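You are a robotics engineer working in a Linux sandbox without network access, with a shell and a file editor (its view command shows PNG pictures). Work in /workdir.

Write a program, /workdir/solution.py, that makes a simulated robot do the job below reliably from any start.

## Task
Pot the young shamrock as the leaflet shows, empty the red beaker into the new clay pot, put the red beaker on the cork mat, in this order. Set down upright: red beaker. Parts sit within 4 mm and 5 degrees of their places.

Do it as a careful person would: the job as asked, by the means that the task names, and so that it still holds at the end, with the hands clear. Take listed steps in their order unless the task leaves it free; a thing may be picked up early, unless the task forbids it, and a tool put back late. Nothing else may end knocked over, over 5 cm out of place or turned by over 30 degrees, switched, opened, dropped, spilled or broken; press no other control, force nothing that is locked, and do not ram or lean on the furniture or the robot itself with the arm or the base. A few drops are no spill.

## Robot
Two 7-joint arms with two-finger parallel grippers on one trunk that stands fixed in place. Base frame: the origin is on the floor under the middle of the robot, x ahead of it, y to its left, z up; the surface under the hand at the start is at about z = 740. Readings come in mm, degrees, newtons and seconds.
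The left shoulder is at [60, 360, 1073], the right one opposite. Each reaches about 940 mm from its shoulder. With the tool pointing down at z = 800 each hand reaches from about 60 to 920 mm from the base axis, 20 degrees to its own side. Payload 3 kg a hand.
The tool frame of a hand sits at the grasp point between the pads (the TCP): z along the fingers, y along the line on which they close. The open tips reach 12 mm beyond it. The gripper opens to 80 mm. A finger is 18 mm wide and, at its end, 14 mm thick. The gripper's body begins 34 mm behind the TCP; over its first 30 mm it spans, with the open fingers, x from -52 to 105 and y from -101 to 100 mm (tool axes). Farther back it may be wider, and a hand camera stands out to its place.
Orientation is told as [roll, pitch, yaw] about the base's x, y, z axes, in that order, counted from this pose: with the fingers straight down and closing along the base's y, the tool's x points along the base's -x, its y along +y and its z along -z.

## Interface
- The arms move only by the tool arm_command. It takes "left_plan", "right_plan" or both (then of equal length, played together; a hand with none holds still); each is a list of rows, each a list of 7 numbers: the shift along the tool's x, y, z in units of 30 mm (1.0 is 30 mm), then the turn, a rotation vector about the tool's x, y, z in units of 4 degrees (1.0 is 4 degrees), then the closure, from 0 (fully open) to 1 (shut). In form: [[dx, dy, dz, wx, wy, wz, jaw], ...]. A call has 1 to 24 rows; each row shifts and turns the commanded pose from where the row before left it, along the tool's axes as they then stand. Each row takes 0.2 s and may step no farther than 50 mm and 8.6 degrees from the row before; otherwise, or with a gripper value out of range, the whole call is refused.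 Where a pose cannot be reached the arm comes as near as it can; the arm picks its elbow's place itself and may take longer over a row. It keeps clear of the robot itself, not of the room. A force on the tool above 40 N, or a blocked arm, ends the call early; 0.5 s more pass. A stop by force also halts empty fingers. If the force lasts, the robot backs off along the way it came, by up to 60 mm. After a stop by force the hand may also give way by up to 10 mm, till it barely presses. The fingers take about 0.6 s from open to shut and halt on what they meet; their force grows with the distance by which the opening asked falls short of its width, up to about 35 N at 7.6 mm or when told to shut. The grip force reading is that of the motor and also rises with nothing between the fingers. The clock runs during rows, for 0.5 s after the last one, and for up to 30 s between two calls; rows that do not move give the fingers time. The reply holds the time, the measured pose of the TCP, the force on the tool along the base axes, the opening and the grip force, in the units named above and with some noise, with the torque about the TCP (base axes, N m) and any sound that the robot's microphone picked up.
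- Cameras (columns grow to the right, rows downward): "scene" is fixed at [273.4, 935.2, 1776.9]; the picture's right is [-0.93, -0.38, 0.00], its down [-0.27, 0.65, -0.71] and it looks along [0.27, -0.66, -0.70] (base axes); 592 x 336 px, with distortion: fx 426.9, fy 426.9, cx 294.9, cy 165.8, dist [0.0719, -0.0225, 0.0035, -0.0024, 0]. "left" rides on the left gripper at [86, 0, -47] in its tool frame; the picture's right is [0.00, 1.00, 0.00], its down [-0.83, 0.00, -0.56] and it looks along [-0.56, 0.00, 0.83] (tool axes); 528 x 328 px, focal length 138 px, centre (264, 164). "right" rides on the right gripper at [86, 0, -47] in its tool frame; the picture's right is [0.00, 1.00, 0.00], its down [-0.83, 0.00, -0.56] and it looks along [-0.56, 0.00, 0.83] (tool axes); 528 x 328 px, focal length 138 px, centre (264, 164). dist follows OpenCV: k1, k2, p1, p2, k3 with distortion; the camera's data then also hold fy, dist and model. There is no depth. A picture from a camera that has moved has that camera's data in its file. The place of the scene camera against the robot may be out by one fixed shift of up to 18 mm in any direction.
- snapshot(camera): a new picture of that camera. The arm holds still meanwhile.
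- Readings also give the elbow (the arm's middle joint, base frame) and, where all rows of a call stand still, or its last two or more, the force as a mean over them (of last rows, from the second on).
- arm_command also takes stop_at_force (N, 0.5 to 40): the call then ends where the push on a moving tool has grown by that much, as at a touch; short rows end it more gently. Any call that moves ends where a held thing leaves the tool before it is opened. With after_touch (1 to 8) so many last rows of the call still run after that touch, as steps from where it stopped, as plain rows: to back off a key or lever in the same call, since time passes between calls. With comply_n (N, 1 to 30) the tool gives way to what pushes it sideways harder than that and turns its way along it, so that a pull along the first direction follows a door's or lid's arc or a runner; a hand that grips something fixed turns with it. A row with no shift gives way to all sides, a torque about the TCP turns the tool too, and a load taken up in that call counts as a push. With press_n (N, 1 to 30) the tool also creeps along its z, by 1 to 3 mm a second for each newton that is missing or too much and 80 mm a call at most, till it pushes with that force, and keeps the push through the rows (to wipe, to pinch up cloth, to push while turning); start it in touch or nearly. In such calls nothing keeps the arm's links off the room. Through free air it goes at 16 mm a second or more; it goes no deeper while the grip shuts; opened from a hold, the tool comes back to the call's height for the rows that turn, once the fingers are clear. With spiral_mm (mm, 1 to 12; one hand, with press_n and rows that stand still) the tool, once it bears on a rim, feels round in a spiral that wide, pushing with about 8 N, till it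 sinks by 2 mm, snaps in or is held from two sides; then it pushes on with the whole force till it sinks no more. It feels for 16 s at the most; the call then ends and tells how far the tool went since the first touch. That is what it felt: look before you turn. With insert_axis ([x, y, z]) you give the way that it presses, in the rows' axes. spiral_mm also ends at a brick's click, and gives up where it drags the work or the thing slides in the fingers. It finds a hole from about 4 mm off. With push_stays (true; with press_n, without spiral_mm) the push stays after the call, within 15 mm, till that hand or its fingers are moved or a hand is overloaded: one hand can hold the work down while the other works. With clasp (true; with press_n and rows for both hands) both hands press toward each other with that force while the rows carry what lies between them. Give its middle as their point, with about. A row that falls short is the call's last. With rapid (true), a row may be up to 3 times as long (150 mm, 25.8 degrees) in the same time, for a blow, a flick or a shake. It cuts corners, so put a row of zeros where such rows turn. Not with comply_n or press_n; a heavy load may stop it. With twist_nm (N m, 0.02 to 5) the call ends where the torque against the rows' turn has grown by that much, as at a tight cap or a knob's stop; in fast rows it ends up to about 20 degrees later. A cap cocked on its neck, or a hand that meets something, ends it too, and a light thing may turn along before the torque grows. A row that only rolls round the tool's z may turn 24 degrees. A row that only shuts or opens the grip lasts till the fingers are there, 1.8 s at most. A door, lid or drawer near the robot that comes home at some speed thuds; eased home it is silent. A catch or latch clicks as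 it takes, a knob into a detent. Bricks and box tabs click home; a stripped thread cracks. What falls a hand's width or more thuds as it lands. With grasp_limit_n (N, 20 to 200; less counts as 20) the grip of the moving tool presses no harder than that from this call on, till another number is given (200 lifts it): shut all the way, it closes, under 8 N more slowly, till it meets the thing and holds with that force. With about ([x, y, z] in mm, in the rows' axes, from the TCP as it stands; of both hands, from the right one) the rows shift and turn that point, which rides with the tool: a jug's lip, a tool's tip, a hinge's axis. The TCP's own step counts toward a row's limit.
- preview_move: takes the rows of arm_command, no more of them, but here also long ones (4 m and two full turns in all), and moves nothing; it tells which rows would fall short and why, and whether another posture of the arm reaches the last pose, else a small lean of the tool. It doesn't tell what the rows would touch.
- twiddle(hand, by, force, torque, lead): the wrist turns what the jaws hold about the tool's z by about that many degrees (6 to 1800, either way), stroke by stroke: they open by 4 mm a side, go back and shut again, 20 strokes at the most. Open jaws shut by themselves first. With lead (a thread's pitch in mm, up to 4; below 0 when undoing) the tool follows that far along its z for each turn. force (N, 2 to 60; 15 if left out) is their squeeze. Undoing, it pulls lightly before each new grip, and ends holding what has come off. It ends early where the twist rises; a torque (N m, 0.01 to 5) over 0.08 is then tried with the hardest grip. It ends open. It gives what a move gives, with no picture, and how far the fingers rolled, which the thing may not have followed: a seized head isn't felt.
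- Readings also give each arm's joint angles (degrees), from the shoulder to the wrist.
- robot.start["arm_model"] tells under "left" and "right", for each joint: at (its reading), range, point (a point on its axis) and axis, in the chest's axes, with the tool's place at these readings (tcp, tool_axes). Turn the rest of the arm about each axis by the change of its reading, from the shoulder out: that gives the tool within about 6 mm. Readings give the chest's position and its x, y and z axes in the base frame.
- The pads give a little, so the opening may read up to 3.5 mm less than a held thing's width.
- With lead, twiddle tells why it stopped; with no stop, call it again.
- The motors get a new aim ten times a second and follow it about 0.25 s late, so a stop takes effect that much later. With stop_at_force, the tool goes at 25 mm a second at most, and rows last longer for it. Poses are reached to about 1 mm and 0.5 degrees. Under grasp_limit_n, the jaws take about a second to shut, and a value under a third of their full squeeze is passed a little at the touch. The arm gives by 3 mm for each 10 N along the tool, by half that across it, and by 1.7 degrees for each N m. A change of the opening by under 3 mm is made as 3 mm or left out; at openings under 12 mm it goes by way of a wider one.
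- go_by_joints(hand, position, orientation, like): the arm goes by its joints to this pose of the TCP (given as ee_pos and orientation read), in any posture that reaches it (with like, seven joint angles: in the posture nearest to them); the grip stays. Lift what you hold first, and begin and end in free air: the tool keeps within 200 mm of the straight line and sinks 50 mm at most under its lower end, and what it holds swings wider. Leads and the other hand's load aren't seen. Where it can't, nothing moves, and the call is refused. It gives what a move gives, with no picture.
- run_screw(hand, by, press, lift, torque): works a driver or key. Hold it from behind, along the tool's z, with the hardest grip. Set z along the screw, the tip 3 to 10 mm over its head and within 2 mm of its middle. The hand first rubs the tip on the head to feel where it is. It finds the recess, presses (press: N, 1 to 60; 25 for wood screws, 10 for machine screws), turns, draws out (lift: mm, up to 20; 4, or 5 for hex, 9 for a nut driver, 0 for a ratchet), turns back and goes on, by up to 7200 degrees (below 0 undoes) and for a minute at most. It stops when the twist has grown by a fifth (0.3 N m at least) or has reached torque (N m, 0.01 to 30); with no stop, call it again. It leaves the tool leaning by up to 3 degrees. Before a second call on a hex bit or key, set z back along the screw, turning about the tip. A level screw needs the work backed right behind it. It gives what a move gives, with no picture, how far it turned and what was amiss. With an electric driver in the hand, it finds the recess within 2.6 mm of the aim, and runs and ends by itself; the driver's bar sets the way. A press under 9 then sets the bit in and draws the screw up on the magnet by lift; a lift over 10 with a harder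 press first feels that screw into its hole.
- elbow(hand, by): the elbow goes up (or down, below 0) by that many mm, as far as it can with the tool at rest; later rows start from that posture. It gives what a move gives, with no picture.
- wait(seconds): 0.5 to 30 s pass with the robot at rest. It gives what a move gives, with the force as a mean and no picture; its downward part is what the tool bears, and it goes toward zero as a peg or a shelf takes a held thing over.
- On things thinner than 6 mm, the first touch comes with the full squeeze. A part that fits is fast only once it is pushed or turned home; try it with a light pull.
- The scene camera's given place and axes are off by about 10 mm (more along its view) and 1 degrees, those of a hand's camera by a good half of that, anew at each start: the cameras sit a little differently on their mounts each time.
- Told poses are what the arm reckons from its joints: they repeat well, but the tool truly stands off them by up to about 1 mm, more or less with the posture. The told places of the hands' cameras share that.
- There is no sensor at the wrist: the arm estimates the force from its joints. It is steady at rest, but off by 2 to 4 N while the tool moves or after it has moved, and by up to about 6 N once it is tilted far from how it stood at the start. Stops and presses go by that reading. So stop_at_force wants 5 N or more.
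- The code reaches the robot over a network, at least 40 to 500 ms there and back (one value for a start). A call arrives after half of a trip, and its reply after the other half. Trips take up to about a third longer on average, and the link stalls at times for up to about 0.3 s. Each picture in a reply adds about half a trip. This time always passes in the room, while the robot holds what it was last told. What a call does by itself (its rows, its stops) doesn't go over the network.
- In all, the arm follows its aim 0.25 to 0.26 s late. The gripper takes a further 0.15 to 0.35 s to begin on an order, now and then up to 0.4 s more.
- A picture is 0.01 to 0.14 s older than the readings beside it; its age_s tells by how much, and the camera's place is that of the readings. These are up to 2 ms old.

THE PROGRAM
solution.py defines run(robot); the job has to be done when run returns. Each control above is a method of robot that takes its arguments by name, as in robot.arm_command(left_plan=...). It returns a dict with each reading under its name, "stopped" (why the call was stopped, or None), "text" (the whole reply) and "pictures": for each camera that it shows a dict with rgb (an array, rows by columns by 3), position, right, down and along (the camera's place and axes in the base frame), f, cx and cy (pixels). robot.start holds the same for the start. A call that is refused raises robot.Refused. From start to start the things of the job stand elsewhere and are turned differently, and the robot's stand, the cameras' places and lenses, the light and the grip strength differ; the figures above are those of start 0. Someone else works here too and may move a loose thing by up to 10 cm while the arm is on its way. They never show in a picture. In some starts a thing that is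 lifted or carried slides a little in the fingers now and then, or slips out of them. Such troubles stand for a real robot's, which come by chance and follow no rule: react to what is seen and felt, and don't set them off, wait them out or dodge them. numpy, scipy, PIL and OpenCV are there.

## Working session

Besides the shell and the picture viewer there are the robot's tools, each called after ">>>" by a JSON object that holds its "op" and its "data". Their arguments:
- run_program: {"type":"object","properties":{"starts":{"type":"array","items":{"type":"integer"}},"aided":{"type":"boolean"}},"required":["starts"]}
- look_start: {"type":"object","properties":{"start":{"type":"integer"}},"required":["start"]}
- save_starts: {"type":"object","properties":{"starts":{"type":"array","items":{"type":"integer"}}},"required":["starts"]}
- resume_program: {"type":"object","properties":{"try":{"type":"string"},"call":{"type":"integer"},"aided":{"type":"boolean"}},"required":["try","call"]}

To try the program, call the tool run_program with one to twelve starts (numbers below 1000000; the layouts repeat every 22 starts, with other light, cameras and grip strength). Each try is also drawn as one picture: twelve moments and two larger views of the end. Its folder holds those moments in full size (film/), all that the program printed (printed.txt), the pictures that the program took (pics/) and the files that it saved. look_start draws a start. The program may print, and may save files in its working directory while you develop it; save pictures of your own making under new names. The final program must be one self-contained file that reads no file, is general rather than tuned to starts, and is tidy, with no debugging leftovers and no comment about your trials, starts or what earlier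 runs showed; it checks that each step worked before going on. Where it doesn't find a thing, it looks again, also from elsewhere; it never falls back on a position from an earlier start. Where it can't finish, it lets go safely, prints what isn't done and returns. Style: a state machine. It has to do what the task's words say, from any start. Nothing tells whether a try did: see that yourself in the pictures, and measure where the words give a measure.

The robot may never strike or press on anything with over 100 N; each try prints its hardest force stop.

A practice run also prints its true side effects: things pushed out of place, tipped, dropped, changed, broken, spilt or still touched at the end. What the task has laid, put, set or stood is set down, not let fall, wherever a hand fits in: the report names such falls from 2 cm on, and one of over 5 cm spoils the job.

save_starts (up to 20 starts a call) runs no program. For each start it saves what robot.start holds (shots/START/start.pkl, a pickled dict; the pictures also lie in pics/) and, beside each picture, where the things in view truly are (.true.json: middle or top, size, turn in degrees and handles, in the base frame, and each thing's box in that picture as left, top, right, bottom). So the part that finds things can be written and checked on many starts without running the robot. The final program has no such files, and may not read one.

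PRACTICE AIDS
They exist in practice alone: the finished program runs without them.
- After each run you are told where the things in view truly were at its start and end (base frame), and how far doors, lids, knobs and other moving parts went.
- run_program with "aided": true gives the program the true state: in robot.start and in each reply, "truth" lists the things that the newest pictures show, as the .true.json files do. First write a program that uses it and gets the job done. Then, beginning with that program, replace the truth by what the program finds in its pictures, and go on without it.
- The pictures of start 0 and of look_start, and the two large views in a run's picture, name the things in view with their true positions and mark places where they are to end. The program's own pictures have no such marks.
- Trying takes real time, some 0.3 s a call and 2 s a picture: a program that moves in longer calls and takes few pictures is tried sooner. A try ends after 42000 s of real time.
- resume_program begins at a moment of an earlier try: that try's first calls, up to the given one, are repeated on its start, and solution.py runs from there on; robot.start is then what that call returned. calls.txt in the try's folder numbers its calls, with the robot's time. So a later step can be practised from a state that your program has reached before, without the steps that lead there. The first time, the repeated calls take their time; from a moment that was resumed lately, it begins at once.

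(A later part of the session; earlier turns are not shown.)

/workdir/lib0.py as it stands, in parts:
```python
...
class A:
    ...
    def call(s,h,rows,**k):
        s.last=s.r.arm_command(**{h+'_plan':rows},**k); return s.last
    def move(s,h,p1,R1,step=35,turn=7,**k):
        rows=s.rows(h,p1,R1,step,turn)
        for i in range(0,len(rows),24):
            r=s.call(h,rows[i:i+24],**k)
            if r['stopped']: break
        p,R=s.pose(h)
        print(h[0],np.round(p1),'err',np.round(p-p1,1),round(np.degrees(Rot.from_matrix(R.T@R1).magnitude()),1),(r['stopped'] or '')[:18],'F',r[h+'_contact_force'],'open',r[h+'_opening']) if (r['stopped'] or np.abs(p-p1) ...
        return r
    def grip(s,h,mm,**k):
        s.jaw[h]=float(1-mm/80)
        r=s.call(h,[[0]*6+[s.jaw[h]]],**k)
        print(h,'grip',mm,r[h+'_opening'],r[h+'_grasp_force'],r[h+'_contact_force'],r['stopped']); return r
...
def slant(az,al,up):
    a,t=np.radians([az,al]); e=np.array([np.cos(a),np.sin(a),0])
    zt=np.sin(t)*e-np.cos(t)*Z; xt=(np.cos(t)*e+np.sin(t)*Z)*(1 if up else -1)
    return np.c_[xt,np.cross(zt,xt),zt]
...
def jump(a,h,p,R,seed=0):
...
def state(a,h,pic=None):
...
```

View /workdir/tmp/a.png

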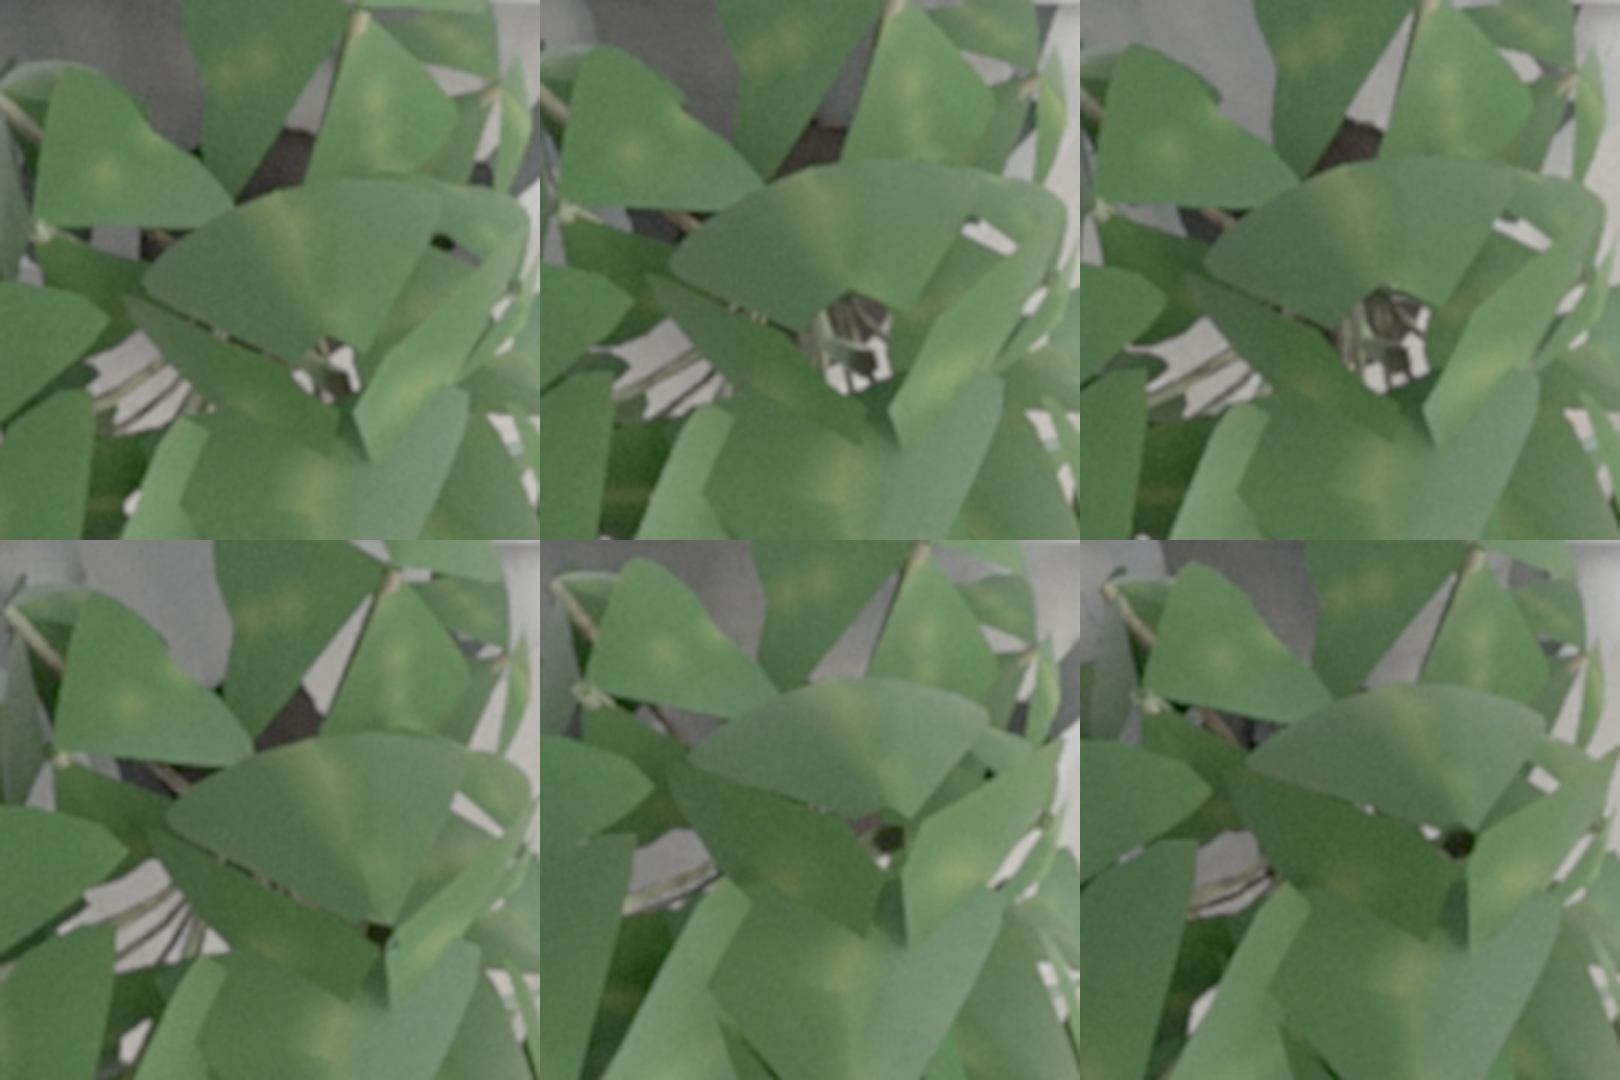

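```bash
cd /workdir; cat lib0.py > solution.py; cat >> solution.py <<'E'
def run(robot):
    a=A(robot); h='right'
    jump(a,h,[650,-420,950],slant(60,70,1))
    al,h0,dz=76,-3,14
    c,yaw,_,T0=state(a,h); az=60; e=np.array([np.cos(np.radians(az)),np.sin(np.radians(az)),0]); R=slant(az,al,1)
    tip=lambda D,up=0:np.r_[c[:2],786-dz+up]-e*D-R[:,2]*12
    def st(tag):
        c1,y1,t1,T=state(a,h); print('   ',tag,c1-c,y1-yaw,t1,np.round(T,1),a.last[h+'_opening'],a.last[h+'_grasp_force'])
    a.move(h,tip(60,15),R); a.move(h,tip(h0),R,step=10); st('in')
    for mm in (60,56,52,48):
        a.grip(h,mm); a.last=robot.wait(seconds=2); st(mm)
    a.move(h,tip(h0,30),R); st('up')
    a.last=robot.wait(seconds=15); st('15s')
    a.move(h,tip(h0,1),R,step=10); st('down')
    a.grip(h,66); st('open'); a.grip(h,80)
    a.move(h,tip(60,15),R)
E
```

```text
(no output)
```

>>> {"op": "run_program", "data": {"starts": [4], "aided": true}}

```text
start 4: the program ran to its end; ended at 46 s after 27 calls; force stops 0; side effects: rp shamrock broken; picture: runs/014_start4/film.png
truly, at the start (base frame, mm): wooden pot stand middle [677.0, 42.0, 750.0], turned -63.0 degrees; yellow name label middle [623.0, -138.0, 769.0], turned -99.0 degrees; glazed saucer middle [651.0, 270.0, 753.0], turned -168.0 degrees; new clay pot middle [854.0, 396.0, 783.0], turned 87.0 degrees; drainage disc middle [583.0, 439.0, 746.0], turned -116.0 degrees; coir disc middle [717.0, 411.0, 747.0], turned 50.0 degrees; young shamrock middle [745.0, -314.0, 763.0], turned 125.0 degrees; red beaker middle [787.0, -162.0, 810.0], turned 85.0 degrees; cork mat top [589.0, -290.0, 745.0], turned -87.0 degrees; first young leaf tuft middle [722.0, -296.0, 830.0], turned to 0.0 degrees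 (shut -45.0, open 60.0); second young leaf tuft middle [723.0, -330.0, 834.0], turned to 0.0 degrees (shut -45.0, open 60.0); fifth young leaf tuft middle [754.0, -288.0, 834.0], turned to 0.0 degrees (shut -45.0, open 60.0); third young leaf tuft middle [754.0, -338.0, 838.0], turned to 0.0 degrees (shut -45.0, open 60.0); fourth young leaf tuft middle [772.0, -314.0, 836.0], turned to 0.0 degrees (shut -45.0, open 60.0); little label block middle [623.0, -138.0, 750.0], turned -99.0 degrees; cork mat middle [589.0, -290.0, 743.0], turned -87.0 degrees
truly, at the end (base frame, mm): wooden pot stand middle [677.0, 42.0, 750.0], turned -63.0 degrees; yellow name label middle [623.0, -138.0, 769.0], turned -99.0 degrees; glazed saucer middle [651.0, 270.0, 753.0], turned -168.0 degrees; new clay pot middle [854.0, 396.0, 783.0], turned 87.0 degrees; drainage disc middle [583.0, 439.0, 746.0], turned -116.0 degrees; coir disc middle [717.0, 411.0, 747.0], turned 50.0 degrees; young shamrock middle [747.0, -303.0, 754.0], turned 126.0 degrees; red beaker middle [787.0, -162.0, 810.0], turned 85.0 degrees; cork mat top [589.0, -290.0, 745.0], turned -87.0 degrees; second young leaf tuft middle [726.0, -319.0, 826.0], turned to -0.7 degrees (shut -45.0, open 60.0); third young leaf tuft middle [756.0, -327.0, 830.0], turned to 0.0 degrees (shut -45.0, open 60.0); first young leaf tuft middle [724.0, -285.0, 821.0], turned to -0.3 degrees (shut -45.0, open 60.0); fourth young leaf tuft middle [774.0, -303.0, 827.0], turned to 0.1 degrees (shut -45.0, open 60.0); fifth young leaf tuft middle [756.0, -277.0, 826.0], turned to 0.0 degrees (shut -45.0, open 60.0); cork mat middle [589.0, -290.0, 743.0], turned -87.0 degrees; little label block middle [623.0, -138.0, 750.0],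 turned -99.0 degrees
truly, parts that move: first young leaf tuft turns from -45 (shut) to 60 (open) degrees: 0 at the start, -4.2 to 0 on the way, -0.3 at the end; second young leaf tuft turns from -45 (shut) to 60 (open) degrees: 0 at the start, -12.4 to 0 on the way, -0.7 at the end; fifth young leaf tuft turns from -45 (shut) to 60 (open) degrees: 0 at the start, 0 to 0 on the way, 0 at the end; third young leaf tuft turns from -45 (shut) to 60 (open) degrees: 0 at the start, 0 to 0 on the way, 0 at the end; fourth young leaf tuft turns from -45 (shut) to 60 (open) degrees: 0 at the start, 0 to 0.1 on the way, 0.1 at the end
jump [-21.  21.  -1. 121.  84.  70.  40.] 0.0
r [ 741. -321.  775.] err [-0.7 -4.4  3. ] 1.5  F [-4.7, -8.9, 12.3] open 79.9
    in [0. 0. 0.] 0.0 0 [0. 0. 0. 0. 0.] 79.9 0.0
right grip 60 59.9 0.0 [-3.6, -8.1, 12.5] None
    60 [0. 0. 0.] 0.0 0 [0. 0. 0. 0. 0.] 59.9 0.1
right grip 56 55.9 0.1 [-3.6, -8.2, 12.6] None
    56 [ 1. -1.  0.] 0.0 0 [ 0.  0. -0. -0.  0.] 55.9 0.0
right grip 52 52.4 0.1 [-2.1, -1.1, 0.2] stopped in row 1 (right hand): the held thing left the tool; the commanded pose is now the measured one
    52 [ 1. -1.  0.] 0.0 0 [ 0.  -0.7 -0.  -0.   0. ] 52.4 0.0
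right grip 48 43.5 16.8 [-1.1, -1.5, 0.4] stopped in row 1 (right hand): the held thing left the tool; the commanded pose is now the measured one
    48 [ 1. -1.  0.] 1.0 0 [ 0.  -0.7 -0.  -0.   0. ] 47.8 0.0
    up [-2.  6.  0.] -2.0 0 [ -2.  -11.9   0.    0.   -0. ] 47.8 0.0
    15s [-2.  6.  0.] -1.0 0 [ -0.6 -11.4   0.    0.   -0. ] 47.8 0.0
r [ 741. -321.  776.] err [ 1.7 -0.6  9.3] 1.4  F [-3.6, -3.8, 21.5] open 48.1
    down [  1.  10. -10.] 1.0 1 [-0.4 -2.2  0.   0.   0. ] 48.1 0.7
right grip 66 65.9 0.0 [-2.1, -4.5, -1.5] None
    open [ 2. 11. -9.] 1.0 0 [-0.3 -0.7  0.   0.1  0. ] 65.9 0.0
right grip 80 79.9 0.0 [-2.0, -4.8, -1.4] None
r [ 709. -376.  790.] err [-1.6  1.4 -8.5] 1.6  F [-0.4, -3.5, -0.2] open 79.9
```

```bash
cd /workdir
cat lib0.py > solution.py; cat >> solution.py <<'E'
def run(robot):
    a=A(robot); h='right'
    jump(a,h,[650,-420,950],slant(60,70,1))
    al,h0,dz=68,8,8
    c,yaw,_,T0=state(a,h); az=60; e=np.array([np.cos(np.radians(az)),np.sin(np.radians(az)),0]); R=slant(az,al,1)
    tip=lambda D,up=0:np.r_[c[:2],786-dz+up]-e*D-R[:,2]*12
    def st(tag):
        c1,y1,t1,T=state(a,h); print('   ',tag,c1-c,y1-yaw,t1,np.round(T,1),a.last[h+'_opening'],a.last[h+'_grasp_force'])
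    def jaw(mm):
        a.jaw[h]=float(1-mm/80); return a.call(h,[[0]*6+[a.jaw[h]]])
    a.move(h,tip(60,15),R); a.move(h,tip(h0),R,step=10); st('in')
    for mm in np.arange(56,44,-.3):
        jaw(mm+4); r=jaw(mm); r2=robot.wait(seconds=.5)
        print(round(mm,1),r[h+'_opening'],r[h+'_grasp_force'],r2[h+'_opening'],r2[h+'_grasp_force'],r['stopped'])
        if r2[h+'_grasp_force']>1.5 or r['stopped']: break
    st('held')
    a.move(h,tip(h0,30),R,step=10); st('up')
    a.last=robot.wait(seconds=15); st('15s')
    a.move(h,tip(h0+40,30),R); a.move(h,tip(h0,30),R); st('shaken')
    a.move(h,tip(h0,15),R,step=10); st('down')
    a.grip(h,62); st('open'); a.grip(h,80)
    a.move(h,tip(60,15),R); st('away')
E
```

```text
(no output)
```

>>> {"op": "run_program", "data": {"starts": [4], "aided": true}}

```text
start 4: the program ran to its end; ended at 182 s after 140 calls; force stops 0; side effects: none; picture: runs/015_start4/film.png
truly, at the start (base frame, mm): wooden pot stand middle [677.0, 42.0, 750.0], turned -63.0 degrees; yellow name label middle [623.0, -138.0, 769.0], turned -99.0 degrees; glazed saucer middle [651.0, 270.0, 753.0], turned -168.0 degrees; new clay pot middle [854.0, 396.0, 783.0], turned 87.0 degrees; drainage disc middle [583.0, 439.0, 746.0], turned -116.0 degrees; coir disc middle [717.0, 411.0, 747.0], turned 50.0 degrees; young shamrock middle [745.0, -314.0, 763.0], turned 125.0 degrees; red beaker middle [787.0, -162.0, 810.0], turned 85.0 degrees; cork mat top [589.0, -290.0, 745.0], turned -87.0 degrees; first young leaf tuft middle [722.0, -296.0, 830.0], turned to 0.0 degrees (shut -45.0, open 60.0); second young leaf tuft middle [723.0, -330.0, 834.0], turned to 0.0 degrees (shut -45.0, open 60.0); fifth young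 leaf tuft middle [754.0, -288.0, 834.0], turned to 0.0 degrees (shut -45.0, open 60.0); third young leaf tuft middle [754.0, -338.0, 838.0], turned to 0.0 degrees (shut -45.0, open 60.0); fourth young leaf tuft middle [772.0, -314.0, 836.0], turned to 0.0 degrees (shut -45.0, open 60.0); little label block middle [623.0, -138.0, 750.0], turned -99.0 degrees; cork mat middle [589.0, -290.0, 743.0], turned -87.0 degrees
truly, at the end (base frame, mm): wooden pot stand middle [677.0, 42.0, 750.0], turned -63.0 degrees; yellow name label middle [623.0, -138.0, 769.0], turned -99.0 degrees; glazed saucer middle [651.0, 270.0, 753.0], turned -168.0 degrees; new clay pot middle [854.0, 396.0, 783.0], turned 87.0 degrees; drainage disc middle [583.0, 439.0, 746.0], turned -116.0 degrees; coir disc middle [717.0, 411.0, 747.0], turned 50.0 degrees; young shamrock middle [747.0, -314.0, 763.0], turned 122.0 degrees; red beaker middle [787.0, -162.0, 810.0], turned 85.0 degrees; cork mat top [589.0, -290.0, 745.0], turned -87.0 degrees; second young leaf tuft middle [723.0, -329.0, 834.0], turned to 0.7 degrees (shut -45.0, open 60.0); third young leaf tuft middle [754.0, -338.0, 839.0], turned to -0.6 degrees (shut -45.0, open 60.0); first young leaf tuft middle [725.0, -294.0, 829.0], turned to 0.6 degrees (shut -45.0, open 60.0); fourth young leaf tuft middle [774.0, -316.0, 835.0], turned to 0.6 degrees (shut -45.0, open 60.0); fifth young leaf tuft middle [758.0, -289.0, 834.0], turned to 0.1 degrees (shut -45.0, open 60.0); cork mat middle [589.0, -290.0, 743.0], turned -87.0 degrees; little label block middle [623.0, -138.0, 750.0], turned -99.0 degrees
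truly, parts that move: first young leaf tuft turns from -45 (shut) to 60 (open) degrees: 0 at the start, 0 to 2.2 on the way, 0.6 at the end; second young leaf tuft turns from -45 (shut) to 60 (open) degrees: 0 at the start, -11.2 to 1.5 on the way, 0.7 at the end; fifth young leaf tuft turns from -45 (shut) to 60 (open) degrees: 0 at the start, 0 to 0.1 on the way, 0.1 at the end; third young leaf tuft turns from -45 (shut) to 60 (open) degrees: 0 at the start, -11 to 0 on the way, -0.6 at the end; fourth young leaf tuft turns from -45 (shut) to 60 (open) degrees: 0 at the start, 0 to 0.7 on the way, 0.6 at the end
jump [-21.  21.  -1. 121.  84.  70.  40.] 0.0
    in [0. 0. 0.] 0.0 0 [0. 0. 0. 0. 0.] 79.9 0.0
56.0 55.9 0.1 55.9 0.1 None
55.7 55.9 0.0 55.9 0.1 None
55.4 55.1 0.0 55.1 0.1 None
55.1 55.1 0.1 55.1 0.1 None
54.8 55.1 0.0 55.1 0.1 None
54.5 54.0 0.5 54.0 0.2 None
54.2 54.0 0.0 54.0 0.1 None
53.9 54.0 0.1 54.0 0.0 None
53.6 54.0 0.1 54.0 0.1 None
53.3 53.2 0.1 53.2 0.0 None
53.0 53.2 0.0 53.2 0.1 None
52.7 53.2 0.1 53.2 0.1 None
52.4 52.1 0.3 52.1 0.7 None
52.1 52.4 0.0 52.4 0.2 None
51.8 52.4 0.1 52.4 0.1 None
51.5 51.6 0.3 51.6 0.8 None
51.2 51.6 0.4 51.6 0.3 None
50.9 50.5 0.2 50.5 0.3 None
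50.6 50.5 0.0 50.5 0.0 None
50.3 50.5 0.0 50.5 0.0 None
50.0 49.7 0.2 49.7 0.1 None
49.7 49.7 0.0 49.7 0.1 None
49.4 49.7 0.1 49.7 0.2 None
49.1 48.6 0.8 48.6 0.1 None
48.8 48.6 0.5 48.6 0.1 None
48.5 48.6 0.1 48.6 0.1 None
48.2 48.6 0.0 48.6 0.1 None
47.9 47.8 0.4 47.8 0.1 None
47.6 47.8 0.3 47.8 0.1 None
47.3 47.8 0.0 47.8 0.1 None
47.0 46.7 0.4 46.7 0.2 None
46.7 46.7 0.0 46.7 0.0 None
46.4 46.7 0.1 46.7 0.0 None
46.1 45.6 0.1 45.6 0.2 None
45.8 45.6 0.1 45.6 0.1 None
45.5 45.9 0.1 45.9 0.0 None
45.2 44.8 0.4 44.8 0.2 None
44.9 44.8 0.1 44.8 0.1 None
44.6 44.8 0.0 44.8 0.1 None
44.3 44.8 0.0 44.8 0.0 None
    held [5. 9. 0.] 2.0 0 [ 0.  0.  0.  0. -0.] 44.8 0.0
    up [-1. -6.  4.] 4.0 13 [  0.   -7.  -10.8  -0.   -0. ] 44.8 0.0
    15s [-1. -6.  4.] 4.0 13 [  0.   -7.  -10.6   0.    0. ] 44.8 0.2
    shaken [ -7. -11.   3.] -5.0 8 [  2.2 -11.2  -1.1   0.    0.1] 44.8 0.0
    down [2. 0. 0.] -3.0 0 [ 0.7  1.2 -0.6  0.7  0.1] 44.8 0.0
right grip 62 61.8 0.0 [-1.1, -4.4, -0.9] None
    open [2. 0. 0.] -3.0 0 [ 0.6  0.7 -0.6  0.6  0.1] 61.8 0.0
right grip 80 79.9 0.0 [-1.1, -4.4, -0.9] None
    away [2. 0. 0.] -3.0 0 [ 0.6  0.7 -0.6  0.6  0.1] 79.9 0.2
```

```bash
cd /workdir; cat lib0.py > solution.py; cat >> solution.py <<'E'
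def run(robot):
  a=A(robot); h='right'
  jump(a,h,[650,-420,950],slant(60,70,1))
  for al,h0,dz in ((74,-5,7),(74,0,7),(72,4,8),(68,7,8)):
    print('==',al,h0,dz)
    c,yaw,tl,T0=state(a,h); az=60; e=np.array([np.cos(np.radians(az)),np.sin(np.radians(az)),0]); R=slant(az,al,1)
    if tl>3 or c[2]<762: return
    tip=lambda D,up=0:np.r_[c[:2],786-dz+up]-e*D-R[:,2]*12
    def st(tag):
        c1,y1,t1,T=state(a,h); print('   ',tag,c1-c,y1-yaw,t1,np.round(T,1),a.last[h+'_opening'],a.last[h+'_grasp_force']); return c1-c
    def jaw(mm):
        a.jaw[h]=float(1-mm/80); return a.call(h,[[0]*6+[a.jaw[h]]])
    a.move(h,tip(60,15),R); a.move(h,tip(h0),R,step=10); a.move(h,tip(h0),R); st('in')
    ok=False
    for mm in (57,55.9,55,54.1,53.2,52.3,51.4,50.5):
        jaw(mm+4); r=jaw(mm); a.last=robot.wait(seconds=.5)
        st('%s %s %s %s'%(mm,r[h+'_opening'],r[h+'_grasp_force'],r['stopped']))
        if a.last[h+'_grasp_force']>1.2 or r['stopped']: ok=True; break
    if ok:
        a.move(h,tip(h0,8),R,step=4); d=st('up')
        if d[2]>5:
            a.move(h,tip(h0,20),R,step=10)
            a.last=robot.wait(seconds=15); st('15s')
            a.move(h,tip(h0+40,20),R); a.move(h,tip(h0,20),R); st('shaken')
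        a.move(h,tip(h0,1),R,step=10); st('down')
    jaw(80)
    a.move(h,tip(60,5),R); st('away')
E
```

```text
(no output)
```

>>> {"op": "run_program", "data": {"starts": [4], "aided": true}}

```text
start 4: the program ran to its end; ended at 142 s after 157 calls; force stops 0; side effects: rp shamrock broken; picture: runs/016_start4/film.png
truly, at the start (base frame, mm): wooden pot stand middle [677.0, 42.0, 750.0], turned -63.0 degrees; yellow name label middle [623.0, -138.0, 769.0], turned -99.0 degrees; glazed saucer middle [651.0, 270.0, 753.0], turned -168.0 degrees; new clay pot middle [854.0, 396.0, 783.0], turned 87.0 degrees; drainage disc middle [583.0, 439.0, 746.0], turned -116.0 degrees; coir disc middle [717.0, 411.0, 747.0], turned 50.0 degrees; young shamrock middle [745.0, -314.0, 763.0], turned 125.0 degrees; red beaker middle [787.0, -162.0, 810.0], turned 85.0 degrees; cork mat top [589.0, -290.0, 745.0], turned -87.0 degrees; first young leaf tuft middle [722.0, -296.0, 830.0], turned to 0.0 degrees (shut -45.0, open 60.0); second young leaf tuft middle [723.0, -330.0, 834.0], turned to 0.0 degrees (shut -45.0, open 60.0); fifth young leaf tuft middle [754.0, -288.0, 834.0], turned to 0.0 degrees (shut -45.0, open 60.0); third young leaf tuft middle [754.0, -338.0, 838.0], turned to 0.0 degrees (shut -45.0, open 60.0); fourth young leaf tuft middle [772.0, -314.0, 836.0], turned to 0.0 degrees (shut -45.0, open 60.0); little label block middle [623.0, -138.0, 750.0], turned -99.0 degrees; cork mat middle [589.0, -290.0, 743.0], turned -87.0 degrees
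truly, at the end (base frame, mm): wooden pot stand middle [677.0, 42.0, 750.0], turned -63.0 degrees; yellow name label middle [623.0, -138.0, 769.0], turned -99.0 degrees; glazed saucer middle [651.0, 270.0, 753.0], turned -168.0 degrees; new clay pot middle [854.0, 396.0, 783.0], turned 87.0 degrees; drainage disc middle [583.0, 439.0, 746.0], turned -116.0 degrees; coir disc middle [717.0, 411.0, 747.0], turned 50.0 degrees; young shamrock middle [750.0, -306.0, 763.0], turned 117.0 degrees; red beaker middle [787.0, -162.0, 810.0], turned 85.0 degrees; cork mat top [589.0, -290.0, 745.0], turned -87.0 degrees; second young leaf tuft middle [726.0, -319.0, 834.0], turned to -0.6 degrees (shut -45.0, open 60.0); third young leaf tuft middle [755.0, -332.0, 838.0], turned to 0.5 degrees (shut -45.0, open 60.0); first young leaf tuft middle [730.0, -285.0, 830.0], turned to 0.0 degrees (shut -45.0, open 60.0); fourth young leaf tuft middle [776.0, -311.0, 836.0], turned to -0.0 degrees (shut -45.0, open 60.0); fifth young leaf tuft middle [763.0, -282.0, 834.0], turned to -0.0 degrees (shut -45.0, open 60.0); cork mat middle [589.0, -290.0, 743.0], turned -87.0 degrees; little label block middle [623.0, -138.0, 750.0], turned -99.0 degrees
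truly, parts that move: first young leaf tuft turns from -45 (shut) to 60 (open) degrees: 0 at the start, 0 to 0 on the way, 0 at the end; second young leaf tuft turns from -45 (shut) to 60 (open) degrees: 0 at the start, -5.2 to 1.7 on the way, -0.6 at the end; fifth young leaf tuft turns from -45 (shut) to 60 (open) degrees: 0 at the start, 0 to 0 on the way, -0 at the end; third young leaf tuft turns from -45 (shut) to 60 (open) degrees: 0 at the start, 0 to 0.5 on the way, 0.5 at the end; fourth young leaf tuft turns from -45 (shut) to 60 (open) degrees: 0 at the start, 0 to 0 on the way, -0 at the end
e tool; the commanded pose is now the measured one [4. 6. 0.] -8.0 0 [ 0.   0.5  0.  -0.  -0. ] 52.4 0.1
    up [4. 6. 0.] -9.0 0 [ 0.  -5.2  0.  -0.   0. ] 52.4 0.1
    down [4. 6. 0.] -9.0 0 [ 0.  -0.7  0.  -0.   0. ] 52.4 0.1
    away [4. 6. 0.] -9.0 0 [ 0.  -0.7  0.  -0.   0. ] 79.9 0.0
== 74 0 7
    in [0. 2. 0.] 1.0 0 [ 0.  -0.7  0.5 -0.  -0. ] 79.9 0.0
    57 57.0 0.1 None [0. 2. 0.] 1.0 0 [ 0.  -0.7  0.5 -0.  -0. ] 57.0 0.1
    55.9 55.9 0.0 None [0. 2. 0.] 1.0 0 [ 0.  -0.7  0.5 -0.  -0. ] 55.9 0.0
    55 55.1 0.0 None [0. 2. 0.] 1.0 0 [ 0.  -0.7  0.5 -0.  -0. ] 55.1 0.0
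    54.1 54.0 0.1 None [0. 2. 0.] 1.0 0 [ 0.  -0.7  0.5 -0.  -0. ] 54.0 0.1
    53.2 52.9 0.0 None [0. 2. 0.] 1.0 0 [ 0.  -0.7  0.5 -0.  -0. ] 52.9 0.1
    52.3 52.1 0.6 None [0. 2. 0.] 1.0 0 [ 0.  -0.7  0.5 -0.  -0. ] 52.1 0.5
    51.4 51.0 0.2 None [1. 2. 0.] 1.0 0 [ 0.  -0.6  0.5 -0.  -0. ] 51.0 0.2
    50.5 50.2 0.3 None [1. 2. 0.] 1.0 0 [ 0.  -0.6  0.5 -0.  -0. ] 50.2 0.3
    away [1. 2. 0.] 1.0 0 [ 0.  -0.6  0.5 -0.  -0. ] 79.9 0.1
== 72 4 8
    in [0. 0. 0.] 0.0 0 [ 0.  -0.6  0.5 -0.  -0. ] 79.9 0.0
    57 57.0 0.0 None [0. 0. 0.] 0.0 0 [ 0.  -0.6  0.5 -0.  -0. ] 57.0 0.0
    55.9 55.9 0.0 None [0. 0. 0.] 0.0 0 [ 0.  -0.6  0.5 -0.  -0. ] 55.9 0.0
    55 55.1 0.0 None [0. 0. 0.] 0.0 0 [ 0.  -0.6  0.5 -0.  -0. ] 55.1 0.0
    54.1 54.0 0.2 None [0. 0. 0.] 0.0 0 [ 0.  -0.6  0.5 -0.  -0. ] 54.0 0.0
    53.2 52.9 0.0 None [0. 0. 0.] 0.0 0 [ 0.  -0.6  0.5 -0.  -0. ] 52.9 0.1
    52.3 52.1 0.2 None [0. 0. 0.] 0.0 0 [ 0.  -0.6  0.5 -0.  -0. ] 52.1 0.0
    51.4 51.0 0.1 None [0. 0. 0.] 0.0 0 [ 0.  -0.6  0.5 -0.  -0. ] 51.0 0.0
    50.5 50.0 0.1 None [0. 0. 0.] 0.0 0 [ 0.  -0.6  0.5 -0.  -0. ] 50.0 0.1
    away [0. 0. 0.] 0.0 0 [ 0.  -0.6  0.5 -0.  -0. ] 79.9 0.1
== 68 7 8
    in [0. 0. 0.] 0.0 0 [ 0.  -0.6  0.5 -0.  -0. ] 79.9 0.0
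    57 57.0 0.0 None [0. 0. 0.] 0.0 0 [ 0.  -0.6  0.5 -0.  -0. ] 57.0 0.1
    55.9 55.9 0.0 None [0. 0. 0.] 0.0 0 [ 0.  -0.6  0.5 -0.  -0. ] 55.9 0.2
    55 55.1 0.1 None [0. 0. 0.] 0.0 0 [ 0.  -0.6  0.5 -0.  -0. ] 55.1 0.0
    54.1 54.0 0.1 None [0. 0. 0.] 0.0 0 [ 0.  -0.6  0.5 -0.  -0. ] 54.0 0.0
    53.2 52.9 0.1 None [0. 0. 0.] 0.0 0 [ 0.  -0.6  0.5 -0.  -0. ] 52.9 0.1
    52.3 52.1 0.1 None [0. 0. 0.] 0.0 0 [ 0.  -0.6  0.5 -0.  -0. ] 52.1 0.0
    51.4 51.0 0.1 None [0. 0. 0.] 0.0 0 [ 0.  -0.6  0.5 -0.  -0. ] 51.0 0.0
    50.5 50.0 0.0 None [0. 0. 0.] 0.0 0 [ 0.  -0.6  0.5 -0.  -0. ] 50.0 0.2
    away [0. 0. 0.] 0.0 0 [ 0.  -0.6  0.5 -0.  -0. ] 79.9 0.0
```

```bash
cd /workdir; head -30 runs/016_start4/printed.txt
```

```text
jump [-21.  21.  -1. 121.  84.  70.  40.] 0.0
== 74 -5 7
    in [5. 4. 0.] -4.0 0 [ 0.   0.7  0.   0.  -0. ] 79.9 0.0
    57 57.0 0.0 None [4. 4. 0.] -4.0 0 [-0.   0.7  0.   0.   0. ] 57.0 0.1
    55.9 55.9 0.2 None [4. 5. 0.] -5.0 0 [-0.   0.7  0.   0.   0. ] 55.9 0.5
    55 55.1 0.1 None [3. 5. 0.] -5.0 0 [-0.   0.7  0.   0.   0. ] 55.1 0.1
    54.1 54.3 0.6 None [3. 6. 0.] -6.0 0 [-0.   0.7  0.   0.   0. ] 54.0 0.8
    53.2 53.5 0.6 None [4. 6. 0.] -8.0 0 [-0.   0.6  0.   0.   0. ] 53.5 1.1
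    52.3 47.0 14.6 stopped in row 1 (right hand): the held thing left the tool; the commanded pose is now the measured one [4. 6. 0.] -8.0 0 [ 0.   0.5  0.  -0.  -0. ] 52.4 0.1
    up [4. 6. 0.] -9.0 0 [ 0.  -5.2  0.  -0.   0. ] 52.4 0.1
    down [4. 6. 0.] -9.0 0 [ 0.  -0.7  0.  -0.   0. ] 52.4 0.1
    away [4. 6. 0.] -9.0 0 [ 0.  -0.7  0.  -0.   0. ] 79.9 0.0
== 74 0 7
    in [0. 2. 0.] 1.0 0 [ 0.  -0.7  0.5 -0.  -0. ] 79.9 0.0
    57 57.0 0.1 None [0. 2. 0.] 1.0 0 [ 0.  -0.7  0.5 -0.  -0. ] 57.0 0.1
    55.9 55.9 0.0 None [0. 2. 0.] 1.0 0 [ 0.  -0.7  0.5 -0.  -0. ] 55.9 0.0
    55 55.1 0.0 None [0. 2. 0.] 1.0 0 [ 0.  -0.7  0.5 -0.  -0. ] 55.1 0.0
    54.1 54.0 0.1 None [0. 2. 0.] 1.0 0 [ 0.  -0.7  0.5 -0.  -0. ] 54.0 0.1
    53.2 52.9 0.0 None [0. 2. 0.] 1.0 0 [ 0.  -0.7  0.5 -0.  -0. ] 52.9 0.1
    52.3 52.1 0.6 None [0. 2. 0.] 1.0 0 [ 0.  -0.7  0.5 -0.  -0. ] 52.1 0.5
    51.4 51.0 0.2 None [1. 2. 0.] 1.0 0 [ 0.  -0.6  0.5 -0.  -0. ] 51.0 0.2
    50.5 50.2 0.3 None [1. 2. 0.] 1.0 0 [ 0.  -0.6  0.5 -0.  -0. ] 50.2 0.3
    away [1. 2. 0.] 1.0 0 [ 0.  -0.6  0.5 -0.  -0. ] 79.9 0.1
== 72 4 8
    in [0. 0. 0.] 0.0 0 [ 0.  -0.6  0.5 -0.  -0. ] 79.9 0.0
    57 57.0 0.0 None [0. 0. 0.] 0.0 0 [ 0.  -0.6  0.5 -0.  -0. ] 57.0 0.0
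    55.9 55.9 0.0 None [0. 0. 0.] 0.0 0 [ 0.  -0.6  0.5 -0.  -0. ] 55.9 0.0
    55 55.1 0.0 None [0. 0. 0.] 0.0 0 [ 0.  -0.6  0.5 -0.  -0. ] 55.1 0.0
    54.1 54.0 0.2 None [0. 0. 0.] 0.0 0 [ 0.  -0.6  0.5 -0.  -0. ] 54.0 0.0
    53.2 52.9 0.0 None [0. 0. 0.] 0.0 0 [ 0.  -0.6  0.5 -0.  -0. ] 52.9 0.1
```

```bash
cd /workdir
cat lib0.py > solution.py; cat >> solution.py <<'E'
def run(robot):
  a=A(robot); h='right'
  jump(a,h,[650,-420,950],slant(60,70,1))
  for mode,al,h0,dz in (('l',75,0,7),('l',75,0,7),('t',74,2,7)):
    print('==',mode,al,h0,dz)
    c,yaw,tl,T0=state(a,h); az=60; e=np.array([np.cos(np.radians(az)),np.sin(np.radians(az)),0]); R=slant(az,al,1)
    if tl>3 or c[2]<762: return
    tip=lambda D,up=0:np.r_[c[:2],786-dz+up]-e*D-R[:,2]*12
    def st(tag):
        c1,y1,t1,T=state(a,h); print('   ',tag,c1-c,y1-yaw,t1,np.round(T,1),a.last[h+'_opening'],a.last[h+'_grasp_force']); return c1-c
    def jaw(mm):
        a.jaw[h]=float(1-mm/80); return a.call(h,[[0]*6+[a.jaw[h]]])
    a.move(h,tip(60,15),R); a.move(h,tip(h0),R,step=10); a.move(h,tip(h0),R); st('in')
    ok=False
    if mode=='l':
      for mm in (57.3,56.3,55.3,54.4,53.5,52.6,51.7,50.7):
        jaw(mm+4); r=jaw(mm); F=[robot.wait(seconds=.5)[h+'_grasp_force'] for _ in range(3)]; a.last=robot.wait(seconds=.5)
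        st('%s %s %s %s'%(mm,r[h+'_grasp_force'],F,r['stopped']))
        if (np.mean(F)>.7 and mm<54) or r['stopped']: ok=True; break
    else:
        jaw(62); r=a.last=robot.twiddle(hand=h,by=-6,force=4,lead=-1); print(r['text'][-700:]); st('tw'); a.jaw[h]=float(1-r[h+'_opening']/80)
        a.last=robot.wait(seconds=2); st('tw2'); ok=r[h+'_opening']<55
    if ok:
        a.move(h,tip(h0,6),R,step=3); d=st('up')
        for k in range(3): a.last=robot.wait(seconds=3); d=st('3s')
        if d[2]>3:
            a.move(h,tip(h0,15),R,step=10)
            a.move(h,tip(h0+40,15),R); a.move(h,tip(h0,15),R); st('shaken')
        a.move(h,tip(h0,1),R,step=10); st('down')
    jaw(80)
    a.move(h,tip(60,5),R); st('away')
E
```

```text
(no output)
```

>>> {"op": "run_program", "data": {"starts": [4], "aided": true}}

```text
start 4: the program ran to its end; ended at 133 s after 128 calls; force stops 0; side effects: rp shamrock broken; picture: runs/017_start4/film.png
truly, at the start (base frame, mm): wooden pot stand middle [677.0, 42.0, 750.0], turned -63.0 degrees; yellow name label middle [623.0, -138.0, 769.0], turned -99.0 degrees; glazed saucer middle [651.0, 270.0, 753.0], turned -168.0 degrees; new clay pot middle [854.0, 396.0, 783.0], turned 87.0 degrees; drainage disc middle [583.0, 439.0, 746.0], turned -116.0 degrees; coir disc middle [717.0, 411.0, 747.0], turned 50.0 degrees; young shamrock middle [745.0, -314.0, 763.0], turned 125.0 degrees; red beaker middle [787.0, -162.0, 810.0], turned 85.0 degrees; cork mat top [589.0, -290.0, 745.0], turned -87.0 degrees; first young leaf tuft middle [722.0, -296.0, 830.0], turned to 0.0 degrees (shut -45.0, open 60.0); second young leaf tuft middle [723.0, -330.0, 834.0], turned to 0.0 degrees (shut -45.0, open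 60.0); fifth young leaf tuft middle [754.0, -288.0, 834.0], turned to 0.0 degrees (shut -45.0, open 60.0); third young leaf tuft middle [754.0, -338.0, 838.0], turned to 0.0 degrees (shut -45.0, open 60.0); fourth young leaf tuft middle [772.0, -314.0, 836.0], turned to 0.0 degrees (shut -45.0, open 60.0); little label block middle [623.0, -138.0, 750.0], turned -99.0 degrees; cork mat middle [589.0, -290.0, 743.0], turned -87.0 degrees
truly, at the end (base frame, mm): wooden pot stand middle [677.0, 42.0, 750.0], turned -63.0 degrees; yellow name label middle [623.0, -138.0, 769.0], turned -99.0 degrees; glazed saucer middle [651.0, 270.0, 753.0], turned -168.0 degrees; new clay pot middle [854.0, 396.0, 783.0], turned 87.0 degrees; drainage disc middle [583.0, 439.0, 746.0], turned -116.0 degrees; coir disc middle [717.0, 411.0, 747.0], turned 50.0 degrees; young shamrock middle [752.0, -310.0, 763.0], turned 118.0 degrees; red beaker middle [787.0, -162.0, 810.0], turned 85.0 degrees; cork mat top [589.0, -290.0, 745.0], turned -87.0 degrees; second young leaf tuft middle [728.0, -323.0, 834.0], turned to 0.1 degrees (shut -45.0, open 60.0); third young leaf tuft middle [757.0, -335.0, 838.0], turned to 0.0 degrees (shut -45.0, open 60.0); first young leaf tuft middle [732.0, -288.0, 830.0], turned to -0.0 degrees (shut -45.0, open 60.0); fourth young leaf tuft middle [779.0, -314.0, 836.0], turned to 0.0 degrees (shut -45.0, open 60.0); fifth young leaf tuft middle [765.0, -286.0, 834.0], turned to 0.1 degrees (shut -45.0, open 60.0); cork mat middle [589.0, -290.0, 743.0], turned -87.0 degrees; little label block middle [623.0, -138.0, 750.0], turned -99.0 degrees
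truly, parts that move: first young leaf tuft turns from -45 (shut) to 60 (open) degrees: 0 at the start, 0 to 0 on the way, -0 at the end; second young leaf tuft turns from -45 (shut) to 60 (open) degrees: 0 at the start, 0 to 0.9 on the way, 0.1 at the end; fifth young leaf tuft turns from -45 (shut) to 60 (open) degrees: 0 at the start, 0 to 0.1 on the way, 0.1 at the end; third young leaf tuft turns from -45 (shut) to 60 (open) degrees: 0 at the start, 0 to 0.2 on the way, 0 at the end; fourth young leaf tuft turns from -45 (shut) to 60 (open) degrees: 0 at the start, 0 to 0 on the way, 0 at the end
    55.3 0.1 [0.0, 0.0, 0.1] None [1. 2. 0.] -1.0 0 [0.  0.7 0.  0.  0. ] 55.1 0.2
    54.4 0.3 [0.6, 0.5, 0.3] None [1. 3. 0.] -4.0 0 [0.  0.7 0.  0.  0. ] 54.0 0.4
    53.5 0.7 [0.6, 0.6, 1.0] None [2. 5. 0.] -8.0 0 [0.  0.6 0.  0.  0. ] 53.5 1.1
    up [3. 4. 6.] -8.0 0 [0.  0.6 0.  0.  0. ] 53.5 0.5
    3s [3. 4. 6.] -8.0 1 [0.  0.6 0.  0.  0. ] 53.5 0.8
    3s [3. 4. 6.] -8.0 1 [0.  0.6 0.  0.  0. ] 53.5 1.1
    3s [3. 4. 6.] -8.0 1 [0.  0.6 0.  0.  0. ] 53.5 0.6
    shaken [ 3.  3. 15.] -8.0 1 [0.  0.5 0.  0.  0. ] 53.5 0.8
    down [3. 4. 0.] -8.0 0 [ 0.   0.5 -0.   0.   0. ] 53.5 1.2
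    away [3. 4. 0.] -8.0 0 [ 0.   0.5 -0.   0.   0.1] 79.9 0.0
== l 75 0 7
    in [0. 0. 0.] 0.0 0 [0.  0.5 0.2 0.  0.1] 79.9 0.0
    57.3 0.1 [0.1, 0.0, 0.0] None [0. 0. 0.] 0.0 0 [0.  0.5 0.2 0.  0.1] 57.0 0.0
    56.3 0.0 [0.0, 0.0, 0.0] None [0. 0. 0.] 0.0 0 [0.  0.5 0.2 0.  0.1] 55.9 0.0
    55.3 0.1 [0.2, 0.1, 0.1] None [0. 0. 0.] 0.0 0 [0.  0.5 0.2 0.  0.1] 55.1 0.1
    54.4 0.2 [0.2, 0.3, 0.6] None [0. 0. 0.] 0.0 0 [0.  0.5 0.2 0.  0.1] 54.0 0.0
    53.5 1.3 [1.3, 1.1, 0.9] None [0. 0. 0.] -1.0 0 [0.  0.5 0.2 0.  0.1] 53.5 1.3
    up [1. 1. 6.] -1.0 1 [0.  0.5 0.2 0.  0.1] 53.5 1.6
    3s [1. 1. 5.] -1.0 1 [0.  0.5 0.2 0.  0.1] 53.5 1.3
    3s [1. 1. 5.] -1.0 1 [0.  0.5 0.2 0.  0.1] 53.5 1.5
    3s [1. 1. 5.] -1.0 1 [0.  0.5 0.2 0.  0.1] 53.5 1.1
    shaken [ 1.  1. 15.] 0.0 0 [0.  0.5 0.2 0.  0.1] 53.5 1.1
    down [1. 1. 1.] 0.0 1 [0.  0.5 0.2 0.  0.1] 53.5 1.1
    away [1. 2. 0.] 0.0 0 [0.  0.4 0.2 0.  0.1] 79.9 0.0
== t 74 2 7
    in [0. 0. 0.] 0.0 0 [0.  0.4 0.2 0.  0.1] 79.9 0.1
 [2.0, 0.2, -0.1]
left_mean force: [2.14, 0.04, -0.06]
left_wrist_torque: [0.11, 0.37, 0.01]
left_opening: 79.9
left_grasp_force: 0.1
left_joint angles: [1.9, -4.9, -0.3, 119.0, 0.0, 66.0, 1.5]
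left_elbow: [115.3, 359.0, 1395.1]
right_ee_pos: [741.8, -319.5, 782.6]
right_orientation: [19.3, 73.4, -100.1]
right_contact_force: [-1.2, -0.9, -0.4]
right_mean force: [-1.47, -1.03, 0.05]
right_wrist_torque: [0.25, -0.12, -0.13]
right_opening: 64.3
right_grasp_force: 0.0
right_joint angles: [-14.6, 51.9, 6.2, 98.5, 96.7, 62.7, 24.4]
right_elbow: [351.9, -426.9, 1203.0]
chest position: [-0.1, 0.1, 1073.0]
chest axes: [[1.0, 0.0, 0.0], [0.0, 1.0, 0.0], [0.0, 0.0, 1.0]]
fingers rolled: -6.0
strokes: 1
    tw [ 3. -2.  0.] 1.0 0 [-0.   0.1  0.   0.   0.1] 64.3 0.0
    tw2 [ 3. -2.  0.] 1.0 0 [-0.   0.1  0.   0.   0.1] 64.3 0.0
    away [ 3. -2.  0.] 1.0 0 [-0.   0.1  0.   0.   0.1] 79.9 0.1
```

```bash
cd /workdir; head -32 runs/017_start4/printed.txt
```

```text
jump [-21.  21.  -1. 121.  84.  70.  40.] 0.0
== l 75 0 7
    in [1. 1. 0.] -1.0 0 [0.  0.9 0.  0.  0. ] 79.9 0.0
    57.3 0.0 [0.1, 0.1, 0.0] None [1. 1. 0.] -1.0 0 [0.  0.9 0.  0.  0. ] 57.0 0.0
    56.3 0.0 [0.0, 0.0, 0.0] None [1. 1. 0.] -1.0 0 [0.  0.7 0.  0.  0. ] 55.9 0.1
    55.3 0.1 [0.0, 0.0, 0.1] None [1. 2. 0.] -1.0 0 [0.  0.7 0.  0.  0. ] 55.1 0.2
    54.4 0.3 [0.6, 0.5, 0.3] None [1. 3. 0.] -4.0 0 [0.  0.7 0.  0.  0. ] 54.0 0.4
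    53.5 0.7 [0.6, 0.6, 1.0] None [2. 5. 0.] -8.0 0 [0.  0.6 0.  0.  0. ] 53.5 1.1
    up [3. 4. 6.] -8.0 0 [0.  0.6 0.  0.  0. ] 53.5 0.5
    3s [3. 4. 6.] -8.0 1 [0.  0.6 0.  0.  0. ] 53.5 0.8
    3s [3. 4. 6.] -8.0 1 [0.  0.6 0.  0.  0. ] 53.5 1.1
    3s [3. 4. 6.] -8.0 1 [0.  0.6 0.  0.  0. ] 53.5 0.6
    shaken [ 3.  3. 15.] -8.0 1 [0.  0.5 0.  0.  0. ] 53.5 0.8
    down [3. 4. 0.] -8.0 0 [ 0.   0.5 -0.   0.   0. ] 53.5 1.2
    away [3. 4. 0.] -8.0 0 [ 0.   0.5 -0.   0.   0.1] 79.9 0.0
== l 75 0 7
    in [0. 0. 0.] 0.0 0 [0.  0.5 0.2 0.  0.1] 79.9 0.0
    57.3 0.1 [0.1, 0.0, 0.0] None [0. 0. 0.] 0.0 0 [0.  0.5 0.2 0.  0.1] 57.0 0.0
    56.3 0.0 [0.0, 0.0, 0.0] None [0. 0. 0.] 0.0 0 [0.  0.5 0.2 0.  0.1] 55.9 0.0
    55.3 0.1 [0.2, 0.1, 0.1] None [0. 0. 0.] 0.0 0 [0.  0.5 0.2 0.  0.1] 55.1 0.1
    54.4 0.2 [0.2, 0.3, 0.6] None [0. 0. 0.] 0.0 0 [0.  0.5 0.2 0.  0.1] 54.0 0.0
    53.5 1.3 [1.3, 1.1, 0.9] None [0. 0. 0.] -1.0 0 [0.  0.5 0.2 0.  0.1] 53.5 1.3
    up [1. 1. 6.] -1.0 1 [0.  0.5 0.2 0.  0.1] 53.5 1.6
    3s [1. 1. 5.] -1.0 1 [0.  0.5 0.2 0.  0.1] 53.5 1.3
    3s [1. 1. 5.] -1.0 1 [0.  0.5 0.2 0.  0.1] 53.5 1.5
    3s [1. 1. 5.] -1.0 1 [0.  0.5 0.2 0.  0.1] 53.5 1.1
    shaken [ 1.  1. 15.] 0.0 0 [0.  0.5 0.2 0.  0.1] 53.5 1.1
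    down [1. 1. 1.] 0.0 1 [0.  0.5 0.2 0.  0.1] 53.5 1.1
    away [1. 2. 0.] 0.0 0 [0.  0.4 0.2 0.  0.1] 79.9 0.0
== t 74 2 7
    in [0. 0. 0.] 0.0 0 [0.  0.4 0.2 0.  0.1] 79.9 0.1
 [2.0, 0.2, -0.1]
```

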